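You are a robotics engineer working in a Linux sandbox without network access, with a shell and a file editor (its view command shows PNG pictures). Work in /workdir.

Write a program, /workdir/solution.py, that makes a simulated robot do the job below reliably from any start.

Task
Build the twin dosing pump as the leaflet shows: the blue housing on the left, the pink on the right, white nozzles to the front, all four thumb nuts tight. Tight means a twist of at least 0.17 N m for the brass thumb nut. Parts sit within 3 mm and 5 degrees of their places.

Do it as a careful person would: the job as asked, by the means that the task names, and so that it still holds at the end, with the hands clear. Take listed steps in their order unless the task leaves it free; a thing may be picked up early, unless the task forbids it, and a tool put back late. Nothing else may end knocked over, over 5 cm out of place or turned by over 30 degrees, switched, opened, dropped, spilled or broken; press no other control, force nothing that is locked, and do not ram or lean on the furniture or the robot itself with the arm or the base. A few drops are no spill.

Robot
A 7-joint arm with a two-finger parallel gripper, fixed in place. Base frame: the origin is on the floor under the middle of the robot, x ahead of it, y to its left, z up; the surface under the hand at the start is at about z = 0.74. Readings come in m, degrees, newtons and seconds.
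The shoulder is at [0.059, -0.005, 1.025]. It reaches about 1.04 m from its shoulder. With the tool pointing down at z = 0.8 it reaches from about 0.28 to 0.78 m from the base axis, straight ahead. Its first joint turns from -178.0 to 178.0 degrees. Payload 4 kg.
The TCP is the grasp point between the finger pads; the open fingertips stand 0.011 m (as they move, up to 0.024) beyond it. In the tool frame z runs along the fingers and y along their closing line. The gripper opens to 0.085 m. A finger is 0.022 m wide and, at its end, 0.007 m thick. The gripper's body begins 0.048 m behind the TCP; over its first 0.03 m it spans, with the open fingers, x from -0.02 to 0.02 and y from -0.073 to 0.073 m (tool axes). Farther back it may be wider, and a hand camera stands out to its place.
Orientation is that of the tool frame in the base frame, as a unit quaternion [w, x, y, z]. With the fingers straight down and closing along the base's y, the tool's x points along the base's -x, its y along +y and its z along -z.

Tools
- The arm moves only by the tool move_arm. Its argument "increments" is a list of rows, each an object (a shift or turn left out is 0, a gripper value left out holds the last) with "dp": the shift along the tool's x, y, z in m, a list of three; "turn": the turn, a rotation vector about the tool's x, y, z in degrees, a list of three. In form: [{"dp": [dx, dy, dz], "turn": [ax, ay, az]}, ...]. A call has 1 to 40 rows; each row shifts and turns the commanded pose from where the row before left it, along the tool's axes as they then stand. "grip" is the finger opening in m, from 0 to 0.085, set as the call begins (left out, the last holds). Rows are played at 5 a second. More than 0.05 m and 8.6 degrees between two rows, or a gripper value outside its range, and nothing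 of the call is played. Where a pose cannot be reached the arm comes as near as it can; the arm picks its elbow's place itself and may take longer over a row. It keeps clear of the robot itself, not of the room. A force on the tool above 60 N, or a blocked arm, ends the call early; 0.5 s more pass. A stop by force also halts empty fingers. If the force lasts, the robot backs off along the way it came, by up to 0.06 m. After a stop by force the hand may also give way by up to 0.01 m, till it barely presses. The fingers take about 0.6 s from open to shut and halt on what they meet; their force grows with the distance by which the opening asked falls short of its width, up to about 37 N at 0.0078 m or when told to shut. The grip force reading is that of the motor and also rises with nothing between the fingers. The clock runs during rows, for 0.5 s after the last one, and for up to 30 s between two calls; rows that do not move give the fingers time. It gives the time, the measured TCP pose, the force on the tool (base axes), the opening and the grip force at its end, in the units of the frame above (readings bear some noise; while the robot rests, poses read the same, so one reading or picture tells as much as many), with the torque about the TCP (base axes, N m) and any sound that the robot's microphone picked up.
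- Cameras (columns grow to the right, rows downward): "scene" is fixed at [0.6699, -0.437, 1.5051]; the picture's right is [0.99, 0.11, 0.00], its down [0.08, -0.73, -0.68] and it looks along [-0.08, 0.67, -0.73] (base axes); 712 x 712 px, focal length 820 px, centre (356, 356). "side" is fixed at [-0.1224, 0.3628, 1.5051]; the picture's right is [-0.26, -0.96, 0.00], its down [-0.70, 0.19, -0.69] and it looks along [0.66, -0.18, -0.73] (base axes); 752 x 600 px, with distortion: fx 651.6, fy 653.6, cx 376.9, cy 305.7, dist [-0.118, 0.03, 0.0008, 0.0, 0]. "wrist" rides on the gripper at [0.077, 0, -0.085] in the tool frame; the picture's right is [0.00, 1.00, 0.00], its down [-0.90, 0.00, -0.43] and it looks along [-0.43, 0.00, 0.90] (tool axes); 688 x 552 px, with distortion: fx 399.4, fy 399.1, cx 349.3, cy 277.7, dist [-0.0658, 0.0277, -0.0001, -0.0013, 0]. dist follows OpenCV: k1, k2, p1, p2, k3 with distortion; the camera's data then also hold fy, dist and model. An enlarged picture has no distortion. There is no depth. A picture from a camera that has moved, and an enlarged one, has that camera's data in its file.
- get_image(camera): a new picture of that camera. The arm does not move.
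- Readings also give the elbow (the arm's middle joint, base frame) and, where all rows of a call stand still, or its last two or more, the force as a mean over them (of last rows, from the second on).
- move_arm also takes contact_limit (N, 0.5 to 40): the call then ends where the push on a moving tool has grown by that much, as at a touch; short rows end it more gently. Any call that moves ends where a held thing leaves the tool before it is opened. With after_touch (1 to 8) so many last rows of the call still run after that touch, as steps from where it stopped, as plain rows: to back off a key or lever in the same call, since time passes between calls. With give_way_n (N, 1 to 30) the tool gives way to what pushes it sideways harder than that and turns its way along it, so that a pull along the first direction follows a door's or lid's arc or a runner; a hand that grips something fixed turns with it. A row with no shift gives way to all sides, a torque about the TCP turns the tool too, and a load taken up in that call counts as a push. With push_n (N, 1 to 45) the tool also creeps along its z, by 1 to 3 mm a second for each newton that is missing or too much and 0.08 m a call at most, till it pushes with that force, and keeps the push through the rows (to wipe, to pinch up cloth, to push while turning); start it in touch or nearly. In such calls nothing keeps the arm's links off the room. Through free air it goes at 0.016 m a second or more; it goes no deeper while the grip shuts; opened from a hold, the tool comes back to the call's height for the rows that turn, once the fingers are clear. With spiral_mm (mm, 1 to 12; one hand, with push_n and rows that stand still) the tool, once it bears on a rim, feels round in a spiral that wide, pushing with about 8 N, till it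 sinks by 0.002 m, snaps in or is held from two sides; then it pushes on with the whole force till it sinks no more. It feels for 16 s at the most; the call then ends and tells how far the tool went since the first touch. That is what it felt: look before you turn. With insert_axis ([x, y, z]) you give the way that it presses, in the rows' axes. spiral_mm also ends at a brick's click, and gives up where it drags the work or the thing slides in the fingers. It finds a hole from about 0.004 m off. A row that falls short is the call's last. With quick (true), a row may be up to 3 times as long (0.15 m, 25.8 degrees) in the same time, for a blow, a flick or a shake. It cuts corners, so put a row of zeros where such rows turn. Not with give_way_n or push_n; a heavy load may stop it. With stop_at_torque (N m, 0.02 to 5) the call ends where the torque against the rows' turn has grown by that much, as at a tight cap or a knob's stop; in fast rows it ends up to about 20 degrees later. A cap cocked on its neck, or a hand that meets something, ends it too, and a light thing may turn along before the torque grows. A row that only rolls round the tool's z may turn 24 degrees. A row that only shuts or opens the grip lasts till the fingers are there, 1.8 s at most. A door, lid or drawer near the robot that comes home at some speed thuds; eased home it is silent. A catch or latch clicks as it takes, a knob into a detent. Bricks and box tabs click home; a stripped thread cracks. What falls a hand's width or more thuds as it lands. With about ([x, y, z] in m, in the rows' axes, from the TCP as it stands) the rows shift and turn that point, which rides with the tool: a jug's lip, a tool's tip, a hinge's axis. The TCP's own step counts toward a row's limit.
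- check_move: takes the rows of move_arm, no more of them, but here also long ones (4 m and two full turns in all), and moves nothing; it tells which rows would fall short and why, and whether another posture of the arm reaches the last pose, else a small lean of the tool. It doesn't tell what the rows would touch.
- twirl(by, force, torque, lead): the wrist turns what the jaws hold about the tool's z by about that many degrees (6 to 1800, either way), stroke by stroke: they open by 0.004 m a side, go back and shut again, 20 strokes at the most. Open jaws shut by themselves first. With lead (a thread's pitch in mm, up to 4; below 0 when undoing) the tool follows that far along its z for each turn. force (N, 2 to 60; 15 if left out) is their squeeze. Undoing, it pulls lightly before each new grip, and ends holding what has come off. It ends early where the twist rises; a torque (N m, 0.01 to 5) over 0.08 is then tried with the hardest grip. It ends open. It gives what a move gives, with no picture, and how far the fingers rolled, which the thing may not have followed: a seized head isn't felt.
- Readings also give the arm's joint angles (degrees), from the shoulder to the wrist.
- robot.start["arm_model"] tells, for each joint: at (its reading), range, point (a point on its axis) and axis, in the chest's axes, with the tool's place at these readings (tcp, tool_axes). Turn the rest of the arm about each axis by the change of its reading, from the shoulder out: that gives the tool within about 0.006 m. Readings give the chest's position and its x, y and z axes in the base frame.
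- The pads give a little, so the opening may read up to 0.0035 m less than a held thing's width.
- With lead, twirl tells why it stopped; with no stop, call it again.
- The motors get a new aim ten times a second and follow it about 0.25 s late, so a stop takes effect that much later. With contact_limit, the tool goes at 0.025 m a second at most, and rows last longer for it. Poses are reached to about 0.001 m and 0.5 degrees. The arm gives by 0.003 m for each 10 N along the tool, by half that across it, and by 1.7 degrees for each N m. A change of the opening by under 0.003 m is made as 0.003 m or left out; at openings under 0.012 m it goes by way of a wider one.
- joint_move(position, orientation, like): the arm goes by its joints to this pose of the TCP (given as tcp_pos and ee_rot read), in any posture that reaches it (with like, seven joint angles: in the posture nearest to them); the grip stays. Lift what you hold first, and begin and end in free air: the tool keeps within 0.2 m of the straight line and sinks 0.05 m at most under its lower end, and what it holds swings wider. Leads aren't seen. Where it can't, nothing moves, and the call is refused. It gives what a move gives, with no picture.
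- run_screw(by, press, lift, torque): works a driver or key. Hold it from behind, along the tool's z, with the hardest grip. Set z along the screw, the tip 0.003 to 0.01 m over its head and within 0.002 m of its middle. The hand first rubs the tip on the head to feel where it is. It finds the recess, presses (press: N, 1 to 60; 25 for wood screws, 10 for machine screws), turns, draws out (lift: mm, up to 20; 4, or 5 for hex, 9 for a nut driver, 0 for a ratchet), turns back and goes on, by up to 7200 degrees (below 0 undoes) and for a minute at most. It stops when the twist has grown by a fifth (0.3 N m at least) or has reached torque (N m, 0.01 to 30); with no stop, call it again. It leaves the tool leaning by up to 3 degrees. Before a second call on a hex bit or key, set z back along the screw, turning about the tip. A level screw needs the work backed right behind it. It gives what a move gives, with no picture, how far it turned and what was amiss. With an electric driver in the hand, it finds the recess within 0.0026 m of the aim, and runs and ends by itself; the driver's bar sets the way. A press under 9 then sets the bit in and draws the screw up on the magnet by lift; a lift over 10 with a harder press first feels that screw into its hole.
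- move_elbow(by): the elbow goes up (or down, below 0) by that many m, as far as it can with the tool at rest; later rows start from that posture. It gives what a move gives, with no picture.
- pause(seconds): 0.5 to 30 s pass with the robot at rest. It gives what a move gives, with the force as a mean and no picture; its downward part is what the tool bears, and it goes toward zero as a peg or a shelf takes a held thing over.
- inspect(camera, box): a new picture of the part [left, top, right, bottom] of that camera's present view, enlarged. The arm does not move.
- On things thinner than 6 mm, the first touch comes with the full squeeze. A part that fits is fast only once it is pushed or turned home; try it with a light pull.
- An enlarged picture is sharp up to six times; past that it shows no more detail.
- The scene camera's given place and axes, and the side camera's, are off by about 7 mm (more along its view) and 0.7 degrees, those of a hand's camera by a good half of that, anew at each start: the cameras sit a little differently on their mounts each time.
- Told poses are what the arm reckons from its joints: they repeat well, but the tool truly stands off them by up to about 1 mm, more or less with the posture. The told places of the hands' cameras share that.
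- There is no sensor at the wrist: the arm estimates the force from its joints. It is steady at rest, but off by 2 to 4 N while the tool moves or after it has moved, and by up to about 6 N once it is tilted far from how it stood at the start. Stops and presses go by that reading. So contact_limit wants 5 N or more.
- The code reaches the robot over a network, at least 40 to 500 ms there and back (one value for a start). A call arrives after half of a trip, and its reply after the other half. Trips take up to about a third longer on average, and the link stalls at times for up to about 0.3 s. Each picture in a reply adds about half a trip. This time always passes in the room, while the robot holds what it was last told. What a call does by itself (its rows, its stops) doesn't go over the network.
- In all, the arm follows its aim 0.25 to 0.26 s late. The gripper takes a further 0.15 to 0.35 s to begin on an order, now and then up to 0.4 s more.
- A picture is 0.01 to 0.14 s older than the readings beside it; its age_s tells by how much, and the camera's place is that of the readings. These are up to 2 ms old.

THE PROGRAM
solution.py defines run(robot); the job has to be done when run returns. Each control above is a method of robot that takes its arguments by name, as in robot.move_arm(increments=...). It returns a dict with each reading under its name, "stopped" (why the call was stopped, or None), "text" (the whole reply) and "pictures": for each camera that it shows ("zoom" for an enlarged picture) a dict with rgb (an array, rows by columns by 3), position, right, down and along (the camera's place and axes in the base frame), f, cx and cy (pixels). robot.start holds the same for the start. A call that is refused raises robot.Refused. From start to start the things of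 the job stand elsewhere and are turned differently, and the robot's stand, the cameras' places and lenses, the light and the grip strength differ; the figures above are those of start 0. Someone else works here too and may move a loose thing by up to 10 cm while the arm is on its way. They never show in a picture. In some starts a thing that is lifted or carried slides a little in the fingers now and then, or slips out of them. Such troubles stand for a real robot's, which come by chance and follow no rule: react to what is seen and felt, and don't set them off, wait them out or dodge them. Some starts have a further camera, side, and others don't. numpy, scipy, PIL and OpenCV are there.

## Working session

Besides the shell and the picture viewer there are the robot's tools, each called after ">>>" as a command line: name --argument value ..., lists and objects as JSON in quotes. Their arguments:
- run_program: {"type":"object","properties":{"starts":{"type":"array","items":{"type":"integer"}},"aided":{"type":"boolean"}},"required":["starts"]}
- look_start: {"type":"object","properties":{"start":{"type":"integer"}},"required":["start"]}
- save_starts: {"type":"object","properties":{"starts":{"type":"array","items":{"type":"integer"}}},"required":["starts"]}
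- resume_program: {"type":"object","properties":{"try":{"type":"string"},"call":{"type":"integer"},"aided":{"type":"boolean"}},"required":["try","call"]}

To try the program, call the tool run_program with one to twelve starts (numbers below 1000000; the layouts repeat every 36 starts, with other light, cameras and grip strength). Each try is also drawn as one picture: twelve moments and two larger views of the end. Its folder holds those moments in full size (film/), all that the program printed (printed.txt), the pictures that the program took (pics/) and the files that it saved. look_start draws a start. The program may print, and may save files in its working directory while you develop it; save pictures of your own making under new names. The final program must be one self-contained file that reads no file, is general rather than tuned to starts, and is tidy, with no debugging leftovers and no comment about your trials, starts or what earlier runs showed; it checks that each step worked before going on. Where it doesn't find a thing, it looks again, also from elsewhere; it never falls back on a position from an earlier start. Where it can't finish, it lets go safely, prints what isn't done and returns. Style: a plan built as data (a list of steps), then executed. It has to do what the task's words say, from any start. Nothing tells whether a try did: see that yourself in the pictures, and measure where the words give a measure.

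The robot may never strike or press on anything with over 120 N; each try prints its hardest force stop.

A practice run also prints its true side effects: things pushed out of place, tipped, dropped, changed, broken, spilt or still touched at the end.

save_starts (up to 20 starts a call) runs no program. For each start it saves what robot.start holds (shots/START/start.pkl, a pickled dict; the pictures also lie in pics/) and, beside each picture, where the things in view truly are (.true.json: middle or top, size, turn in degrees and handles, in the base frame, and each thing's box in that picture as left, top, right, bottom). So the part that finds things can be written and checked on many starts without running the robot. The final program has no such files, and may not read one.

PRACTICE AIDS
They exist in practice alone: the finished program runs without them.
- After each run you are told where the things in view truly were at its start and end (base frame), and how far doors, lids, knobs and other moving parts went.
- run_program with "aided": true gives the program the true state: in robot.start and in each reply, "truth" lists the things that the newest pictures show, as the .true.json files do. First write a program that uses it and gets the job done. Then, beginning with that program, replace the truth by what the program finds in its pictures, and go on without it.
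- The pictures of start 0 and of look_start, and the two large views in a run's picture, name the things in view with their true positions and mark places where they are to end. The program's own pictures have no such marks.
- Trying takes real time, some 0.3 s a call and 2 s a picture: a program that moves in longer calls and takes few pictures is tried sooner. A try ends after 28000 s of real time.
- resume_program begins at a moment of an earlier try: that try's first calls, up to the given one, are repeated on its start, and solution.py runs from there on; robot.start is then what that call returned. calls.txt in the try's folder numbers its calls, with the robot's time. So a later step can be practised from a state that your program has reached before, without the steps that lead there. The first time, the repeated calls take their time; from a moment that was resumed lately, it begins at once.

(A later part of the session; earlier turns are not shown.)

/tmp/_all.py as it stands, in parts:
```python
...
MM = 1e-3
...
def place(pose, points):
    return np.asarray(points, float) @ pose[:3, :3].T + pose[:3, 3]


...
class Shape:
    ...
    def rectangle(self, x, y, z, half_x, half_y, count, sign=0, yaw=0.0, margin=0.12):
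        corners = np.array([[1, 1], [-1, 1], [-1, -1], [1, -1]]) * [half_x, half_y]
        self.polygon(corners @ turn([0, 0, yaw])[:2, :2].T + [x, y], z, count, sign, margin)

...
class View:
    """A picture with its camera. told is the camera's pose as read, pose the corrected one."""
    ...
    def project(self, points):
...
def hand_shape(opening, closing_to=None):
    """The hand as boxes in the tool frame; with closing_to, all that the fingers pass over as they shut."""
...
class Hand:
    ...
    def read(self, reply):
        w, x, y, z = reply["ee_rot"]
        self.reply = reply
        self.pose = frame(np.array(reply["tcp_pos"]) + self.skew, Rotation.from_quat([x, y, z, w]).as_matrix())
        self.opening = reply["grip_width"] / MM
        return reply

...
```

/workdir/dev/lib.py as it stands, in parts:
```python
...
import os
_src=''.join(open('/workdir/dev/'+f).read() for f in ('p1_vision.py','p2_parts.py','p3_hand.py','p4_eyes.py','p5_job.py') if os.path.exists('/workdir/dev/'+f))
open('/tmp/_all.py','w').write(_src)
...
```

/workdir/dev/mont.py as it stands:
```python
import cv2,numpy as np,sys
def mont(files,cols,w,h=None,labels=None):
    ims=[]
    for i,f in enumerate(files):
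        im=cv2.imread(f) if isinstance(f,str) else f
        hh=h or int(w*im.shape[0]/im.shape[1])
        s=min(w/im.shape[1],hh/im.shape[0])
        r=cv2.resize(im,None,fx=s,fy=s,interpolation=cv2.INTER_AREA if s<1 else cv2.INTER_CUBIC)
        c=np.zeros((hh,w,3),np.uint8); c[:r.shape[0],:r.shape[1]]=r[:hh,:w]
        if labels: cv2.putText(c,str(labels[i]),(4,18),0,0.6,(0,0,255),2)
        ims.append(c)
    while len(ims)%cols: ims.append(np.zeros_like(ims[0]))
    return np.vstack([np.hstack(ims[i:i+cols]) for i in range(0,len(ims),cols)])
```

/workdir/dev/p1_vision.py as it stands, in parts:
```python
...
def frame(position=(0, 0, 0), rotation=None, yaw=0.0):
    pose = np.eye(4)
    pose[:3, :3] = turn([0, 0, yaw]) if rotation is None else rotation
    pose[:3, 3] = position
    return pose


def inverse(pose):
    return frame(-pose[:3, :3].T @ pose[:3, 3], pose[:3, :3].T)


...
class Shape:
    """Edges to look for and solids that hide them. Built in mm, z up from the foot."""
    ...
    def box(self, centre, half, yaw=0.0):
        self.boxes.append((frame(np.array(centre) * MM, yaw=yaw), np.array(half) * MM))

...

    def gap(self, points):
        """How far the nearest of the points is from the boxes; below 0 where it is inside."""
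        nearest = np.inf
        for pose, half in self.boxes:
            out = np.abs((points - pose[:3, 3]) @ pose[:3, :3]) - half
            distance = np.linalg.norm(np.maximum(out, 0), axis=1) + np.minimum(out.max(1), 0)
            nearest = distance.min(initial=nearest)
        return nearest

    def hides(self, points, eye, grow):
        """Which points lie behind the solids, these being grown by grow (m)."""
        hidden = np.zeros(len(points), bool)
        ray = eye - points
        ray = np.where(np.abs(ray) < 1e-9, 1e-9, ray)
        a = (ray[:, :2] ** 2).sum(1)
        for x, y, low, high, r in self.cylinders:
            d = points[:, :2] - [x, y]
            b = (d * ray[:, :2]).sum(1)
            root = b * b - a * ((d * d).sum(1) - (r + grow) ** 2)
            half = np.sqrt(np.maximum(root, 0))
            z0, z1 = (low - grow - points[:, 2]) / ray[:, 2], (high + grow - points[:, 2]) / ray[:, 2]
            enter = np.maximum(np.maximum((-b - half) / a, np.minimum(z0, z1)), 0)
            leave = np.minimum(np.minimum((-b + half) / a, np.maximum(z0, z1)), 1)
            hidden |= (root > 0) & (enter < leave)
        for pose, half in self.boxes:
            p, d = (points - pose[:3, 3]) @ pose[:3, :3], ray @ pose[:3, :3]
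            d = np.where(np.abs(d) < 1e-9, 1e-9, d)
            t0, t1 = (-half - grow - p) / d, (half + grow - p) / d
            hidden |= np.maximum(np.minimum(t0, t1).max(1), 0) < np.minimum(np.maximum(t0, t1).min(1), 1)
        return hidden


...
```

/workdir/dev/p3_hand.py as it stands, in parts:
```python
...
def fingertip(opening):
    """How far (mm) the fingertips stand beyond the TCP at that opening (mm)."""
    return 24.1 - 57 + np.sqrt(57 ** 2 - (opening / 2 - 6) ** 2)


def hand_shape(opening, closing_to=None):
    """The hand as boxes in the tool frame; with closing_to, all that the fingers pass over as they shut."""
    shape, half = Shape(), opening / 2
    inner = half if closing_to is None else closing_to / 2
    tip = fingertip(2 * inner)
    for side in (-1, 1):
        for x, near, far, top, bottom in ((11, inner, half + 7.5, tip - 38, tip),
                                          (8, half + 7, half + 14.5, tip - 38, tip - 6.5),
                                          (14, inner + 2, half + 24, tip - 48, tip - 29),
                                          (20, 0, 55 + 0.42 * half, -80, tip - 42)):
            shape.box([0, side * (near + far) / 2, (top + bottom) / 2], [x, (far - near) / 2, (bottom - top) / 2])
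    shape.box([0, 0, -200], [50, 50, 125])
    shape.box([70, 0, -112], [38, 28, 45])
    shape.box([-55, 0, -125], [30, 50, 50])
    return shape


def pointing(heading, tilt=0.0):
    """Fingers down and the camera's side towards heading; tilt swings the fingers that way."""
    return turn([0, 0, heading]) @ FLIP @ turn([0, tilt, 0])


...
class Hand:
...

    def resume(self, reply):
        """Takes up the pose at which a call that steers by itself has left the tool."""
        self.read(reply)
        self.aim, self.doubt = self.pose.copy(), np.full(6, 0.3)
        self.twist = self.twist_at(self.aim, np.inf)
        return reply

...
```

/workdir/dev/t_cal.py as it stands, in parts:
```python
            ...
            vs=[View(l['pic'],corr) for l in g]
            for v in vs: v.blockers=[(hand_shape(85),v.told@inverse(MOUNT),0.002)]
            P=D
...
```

>>> run_program --starts '[0]' --aided true

```text
start 0: the program ran to its end; ended at 40 s after 27 calls; force stops 0; side effects: none; picture: runs/012_start0/film.png
truly, at the start (base frame, m): pump drive middle [0.572, 0.247, 0.796], turned -135.0 degrees; rotor middle [0.414, 0.315, 0.759], turned -45.0 degrees; roller middle [0.277, 0.316, 0.748], turned 174.0 degrees; roller middle [0.27, 0.44, 0.752], turned -44.0 degrees; roller middle [0.45, 0.413, 0.752], turned -30.0 degrees; roller middle [0.33, 0.546, 0.748], turned -117.0 degrees; roller cage middle [0.474, 0.375, 0.751], turned -45.0 degrees; blue pump housing middle [0.515, 0.451, 0.775], turned -45.0 degrees; rotor middle [0.701, 0.023, 0.759], turned -41.0 degrees; roller middle [0.851, 0.064, 0.752], turned 50.0 degrees; roller middle [0.839, 0.002, 0.752], turned 137.0 degrees; roller middle [0.663, -0.066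, 0.748], turned 108.0 degrees; roller middle [0.748, -0.011, 0.752], turned 23.0 degrees; roller cage middle [0.757, 0.087, 0.751], turned -41.0 degrees; pink pump housing middle [0.831, 0.134, 0.775], turned -41.0 degrees; brass thumb nut middle [0.407, 0.477, 0.75], turned -45.0 degrees
truly, at the end (base frame, m): pump drive middle [0.572, 0.247, 0.796], turned -135.0 degrees; rotor middle [0.414, 0.315, 0.759], turned -45.0 degrees; roller middle [0.277, 0.316, 0.748], turned 174.0 degrees; roller middle [0.27, 0.44, 0.752], turned -44.0 degrees; roller middle [0.45, 0.413, 0.752], turned -30.0 degrees; roller middle [0.33, 0.546, 0.748], turned -117.0 degrees; roller cage middle [0.474, 0.375, 0.751], turned -45.0 degrees; blue pump housing middle [0.515, 0.451, 0.775], turned -45.0 degrees; rotor middle [0.701, 0.023, 0.759], turned -41.0 degrees; roller middle [0.851, 0.064, 0.752], turned 50.0 degrees; roller middle [0.839, 0.002, 0.752], turned 137.0 degrees; roller middle [0.663, -0.066, 0.748], turned 108.0 degrees; roller middle [0.748, -0.011, 0.752], turned 23.0 degrees; roller cage middle [0.757, 0.087, 0.751], turned -41.0 degrees; pink pump housing middle [0.831, 0.134, 0.775], turned -41.0 degrees; brass thumb nut middle [0.407, 0.477, 0.75], turned -45.0 degrees
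```

```bash
cd /workdir/dev; cat ../runs/012_start0/printed.txt; python3 - <<'E'
exec(open('/workdir/dev/lib.py').read())
L=pickle.load(open('/workdir/runs/012_start0/log.pkl','rb'))
ims=[]
for i,l in enumerate(L):
    v=View(l['pic']); 
    # rectify into tool plane
    ax=1 if l['tag']=='x' else 0
    if i%2==0: u=np.arange(-70,70,.2); w=np.arange(-100,40,.2)
    else: u=np.arange(-175,175,.5); w=np.arange(-310,40,.5)
    U,W=np.meshgrid(u,w); P=np.zeros(U.shape+(3,)); P[...,ax]=U; P[...,2]=W
    px=v.project(place(l['pose'],P*MM)).astype(np.float32)
    im=cv2.remap((255*(v.rgb/255.)**.6).astype(np.uint8),px,None,cv2.INTER_CUBIC)[:,:,::-1].copy()
    st=u[1]-u[0]
    for bp,half in hand_shape(l['w']).boxes:
        a=((bp[[ax,2],3]-half[[ax,2]])/MM-[u[0],w[0]])/st; b=((bp[[ax,2],3]+half[[ax,2]])/MM-[u[0],w[0]])/st
        cv2.rectangle(im,tuple(a.astype(int).tolist()),tuple(b.astype(int).tolist()),(0,255,255),1)
    ims.append(im)
print(len(ims))
cv2.imwrite('m1.png',mont([ims[i] for i in (0,2,4,1,5,9) if i<len(ims)],3,660))
E
```

```text
12
```

View /workdir/dev/m1.png

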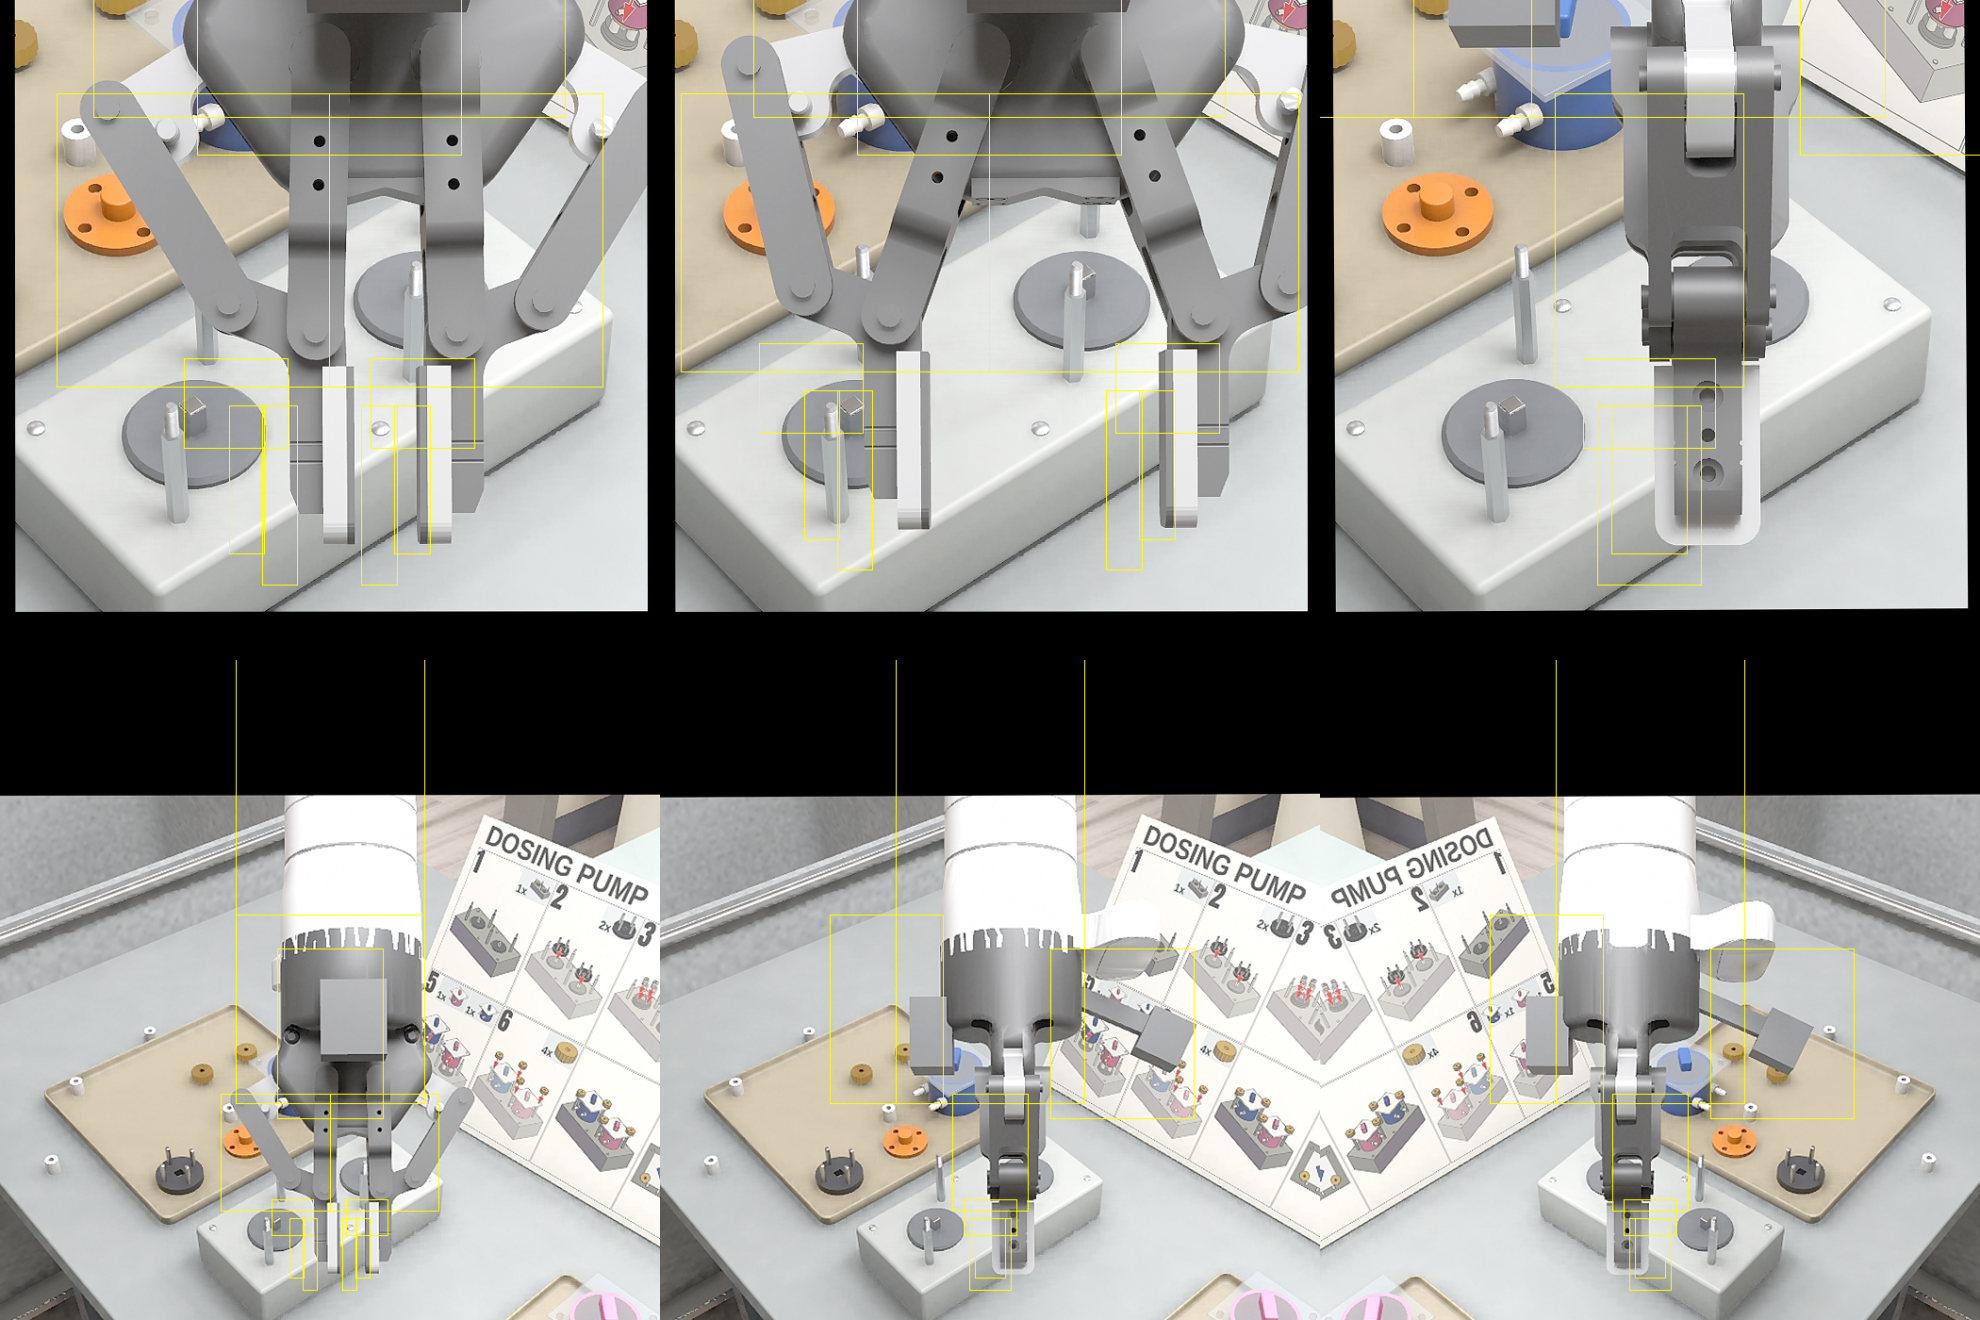

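```bash
cd /workdir/dev; python3 - <<'E'
s=open('p3_hand.py').read()
a=s.index('def hand_shape'); b=s.index('def pointing')
s=s[:a]+'''def finger_blocks(opening, closing_to):
    """A finger as blocks (mm): half its width along x, then its span along y and along z."""
    inner, half, tip = closing_to / 2, opening / 2, fingertip(closing_to)
    return [(11, inner, half + 7, tip - 38, tip),
            (7.5, inner + 6, half + 14, tip - 40, tip - 6.4),
            (14.5, inner + 1, half + 15, tip - 60, tip - 39),
            (14.5, inner + 1, half + 32, tip - 62, tip - 45),
            (18, 0, half + 44, tip - 80, tip - 58)]


def finger_shape(opening):
    """What the fingers hide from the camera."""
    shape = Shape()
    for side, (x, near, far, top, bottom) in product((-1, 1), finger_blocks(opening, opening)):
        shape.box([0, side * (near + far) / 2, (top + bottom) / 2], [x, (far - near) / 2, (bottom - top) / 2])
    return shape


def clearance(tool, opening, closing_to, points):
    """How far (mm) the points are from the hand while its fingers go from one opening to the other."""
    half, tip = opening / 2, fingertip(closing_to)
    webs = [(7.5, half, half + out, tip - 46, tip - up) for out, up in ((18, 13), (23, 23), (28, 34))]
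    blocks = [(-x, x, *rest) for x, *rest in finger_blocks(opening, closing_to) + webs]
    blocks += [(-20, 20, 0, 65 + 0.2 * half, -100, tip - 70), (-55, 99, 0, 18, -125, -80),
               (-42, 42, 0, 45, -330, -96), (0, 80, 0, 46, -176, -130)]
    low, high = np.array(blocks, np.float32).reshape(-1, 3, 2).transpose(2, 0, 1)
    local = (place(inverse(tool), points) / MM).astype(np.float32)
    local[:, 1] = np.abs(local[:, 1])
    out = np.maximum(low - local[:, None], local[:, None] - high)
    return float((np.linalg.norm(np.maximum(out, 0), axis=2) + np.minimum(out.max(2), 0)).min(initial=99))


'''+s[b:]
s=s.replace('''    def resume(self, reply):''','''    def align(self, tool):
        """The camera's told place is a little off the tool's; the hand takes on the camera's reckoning."""
        shift = 0.5 * (tool[:3, 3] - self.pose[:3, 3])
        self.skew += shift
        self.pose[:3, 3] += shift
        self.aim = frame(self.aim[:3, 3] + shift, self.aim[:3, :3])

    def resume(self, reply):''')
open('p3_hand.py','w').write(s)
s=open('p1_vision.py').read()
a=s.index('    def gap(self'); b=s.index('    def hides(self')
s=s[:a]+s[b:]
open('p1_vision.py','w').write(s)
E
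sed -i 's/hand_shape(85)/finger_shape(85)/' t_cal.py; python3 t_cal.py
```

```text
[-1.39  1.04 -3.98  0.06  0.18  0.27] 0.8 307 [0.05 0.03 0.06 0.02 0.03 0.01] 0.14
[ 0.77  1.62 -4.05 -0.01  0.07  0.31] 0.91 293 [0.04 0.03 0.04 0.02 0.02 0.01] 0.13
[ 0.85  0.11 -4.25  0.06  0.05  0.28] 0.96 277 [0.04 0.03 0.05 0.02 0.03 0.01] 0.13
[ 0.59  0.02 -4.54 -0.02 -0.17  0.29] 0.86 304 [0.04 0.04 0.05 0.03 0.02 0.01] 0.13
[-1.29  1.23 -4.   -0.13  0.09  0.23] 0.92 281 [0.04 0.03 0.05 0.02 0.03 0.01] 0.12
[-0.1  -0.96 -4.52 -0.18 -0.08  0.24] 0.87 304 [0.04 0.03 0.04 0.02 0.03 0.01] 0.13
corr [ 0.51  1.92 -3.93  0.09  0.05  0.19] drive [-0.38  0.23 -0.06 -0.03  0.    0.11] [0.61 0.32 0.3  0.42 0.54 0.4 ] [0.15 0.19 0.5  0.03 0.05 0.14 0.15 0.15 0.52 0.03 0.03 0.14]
[-0.62  0.37  0.29 -0.01  0.04  0.13] 0.8 294 [0.05 0.03 0.06 0.02 0.03 0.01] 0.03
[-0.13  0.21 -0.05 -0.02 -0.04  0.12] 0.91 293 [0.04 0.03 0.04 0.02 0.02 0.01] 0.03
[-0.56  0.22 -0.14 -0.05  0.03  0.1 ] 0.96 277 [0.04 0.03 0.05 0.02 0.03 0.01] 0.03
[-0.41  0.25 -0.27 -0.02 -0.02  0.14] 0.86 304 [0.04 0.04 0.05 0.03 0.02 0.01] 0.03
[-0.29  0.24  0.11 -0.03  0.03  0.05] 0.92 281 [0.04 0.03 0.05 0.02 0.03 0.01] 0.03
[-0.4   0.02 -0.26 -0.05 -0.    0.09] 0.87 304 [0.04 0.03 0.04 0.02 0.03 0.01] 0.03
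corr [ 0.51  1.92 -3.94  0.09  0.05  0.19] drive [-0.38  0.23 -0.05 -0.03 -0.    0.11] [0.61 0.32 0.3  0.42 0.54 0.4 ] [0.15 0.19 0.5  0.03 0.05 0.14 0.15 0.15 0.52 0.03 0.03 0.15]
[-1.88  2.46  0.79  0.07  0.26  0.21] 0.76 273 [0.05 0.03 0.05 0.03 0.03 0.02] 0.13
[-1.98  2.38 -0.73  0.06  0.21  0.2 ] 0.92 295 [0.04 0.03 0.04 0.02 0.03 0.01] 0.13
[ 1.15  4.33 -0.08  0.21  0.1   0.21] 0.88 304 [0.04 0.03 0.04 0.02 0.03 0.01] 0.12
[ 4.26  1.61  0.75  0.17 -0.18  0.22] 0.79 302 [0.04 0.03 0.04 0.02 0.03 0.01] 0.12
[-0.8  -1.3  -0.42 -0.14  0.11  0.2 ] 0.92 283 [0.04 0.03 0.05 0.02 0.03 0.01] 0.12
[ 3.25 -1.63  0.99 -0.13 -0.15  0.26] 0.81 267 [0.04 0.04 0.05 0.03 0.03 0.01] 0.12
corr [-0.24 -2.28 -0.47  0.19 -0.08 -0.12] drive [ 1.16  1.1  -0.01  0.03  0.03  0.32] [0.28 0.39 0.38 0.34 0.4  0.43] [0.15 0.19 0.5  0.03 0.05 0.14 0.15 0.15 0.52 0.03 0.03 0.15]
[1.15 1.28 0.01 0.07 0.04 0.29] 0.76 273 [0.04 0.03 0.05 0.03 0.03 0.02] 0.02
[ 1.06  1.15 -0.21  0.02  0.02  0.32] 0.92 304 [0.04 0.03 0.04 0.02 0.02 0.01] 0.02
[1.04 1.01 0.18 0.01 0.06 0.32] 0.88 304 [0.04 0.03 0.04 0.02 0.03 0.01] 0.02
[ 1.06  1.1  -0.04  0.06  0.02  0.3 ] 0.79 302 [0.04 0.03 0.04 0.02 0.03 0.01] 0.02
[ 1.41  1.18 -0.16  0.04  0.02  0.32] 0.92 297 [0.04 0.03 0.04 0.02 0.03 0.01] 0.02
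[ 1.22  0.89  0.19 -0.01  0.04  0.34] 0.81 267 [0.04 0.04 0.05 0.03 0.03 0.01] 0.02
corr [-0.24 -2.28 -0.47  0.19 -0.08 -0.12] drive [ 1.16  1.1  -0.01  0.03  0.03  0.32] [0.28 0.38 0.38 0.35 0.41 0.43] [0.15 0.19 0.5  0.03 0.05 0.14 0.15 0.15 0.52 0.03 0.03 0.14]
```

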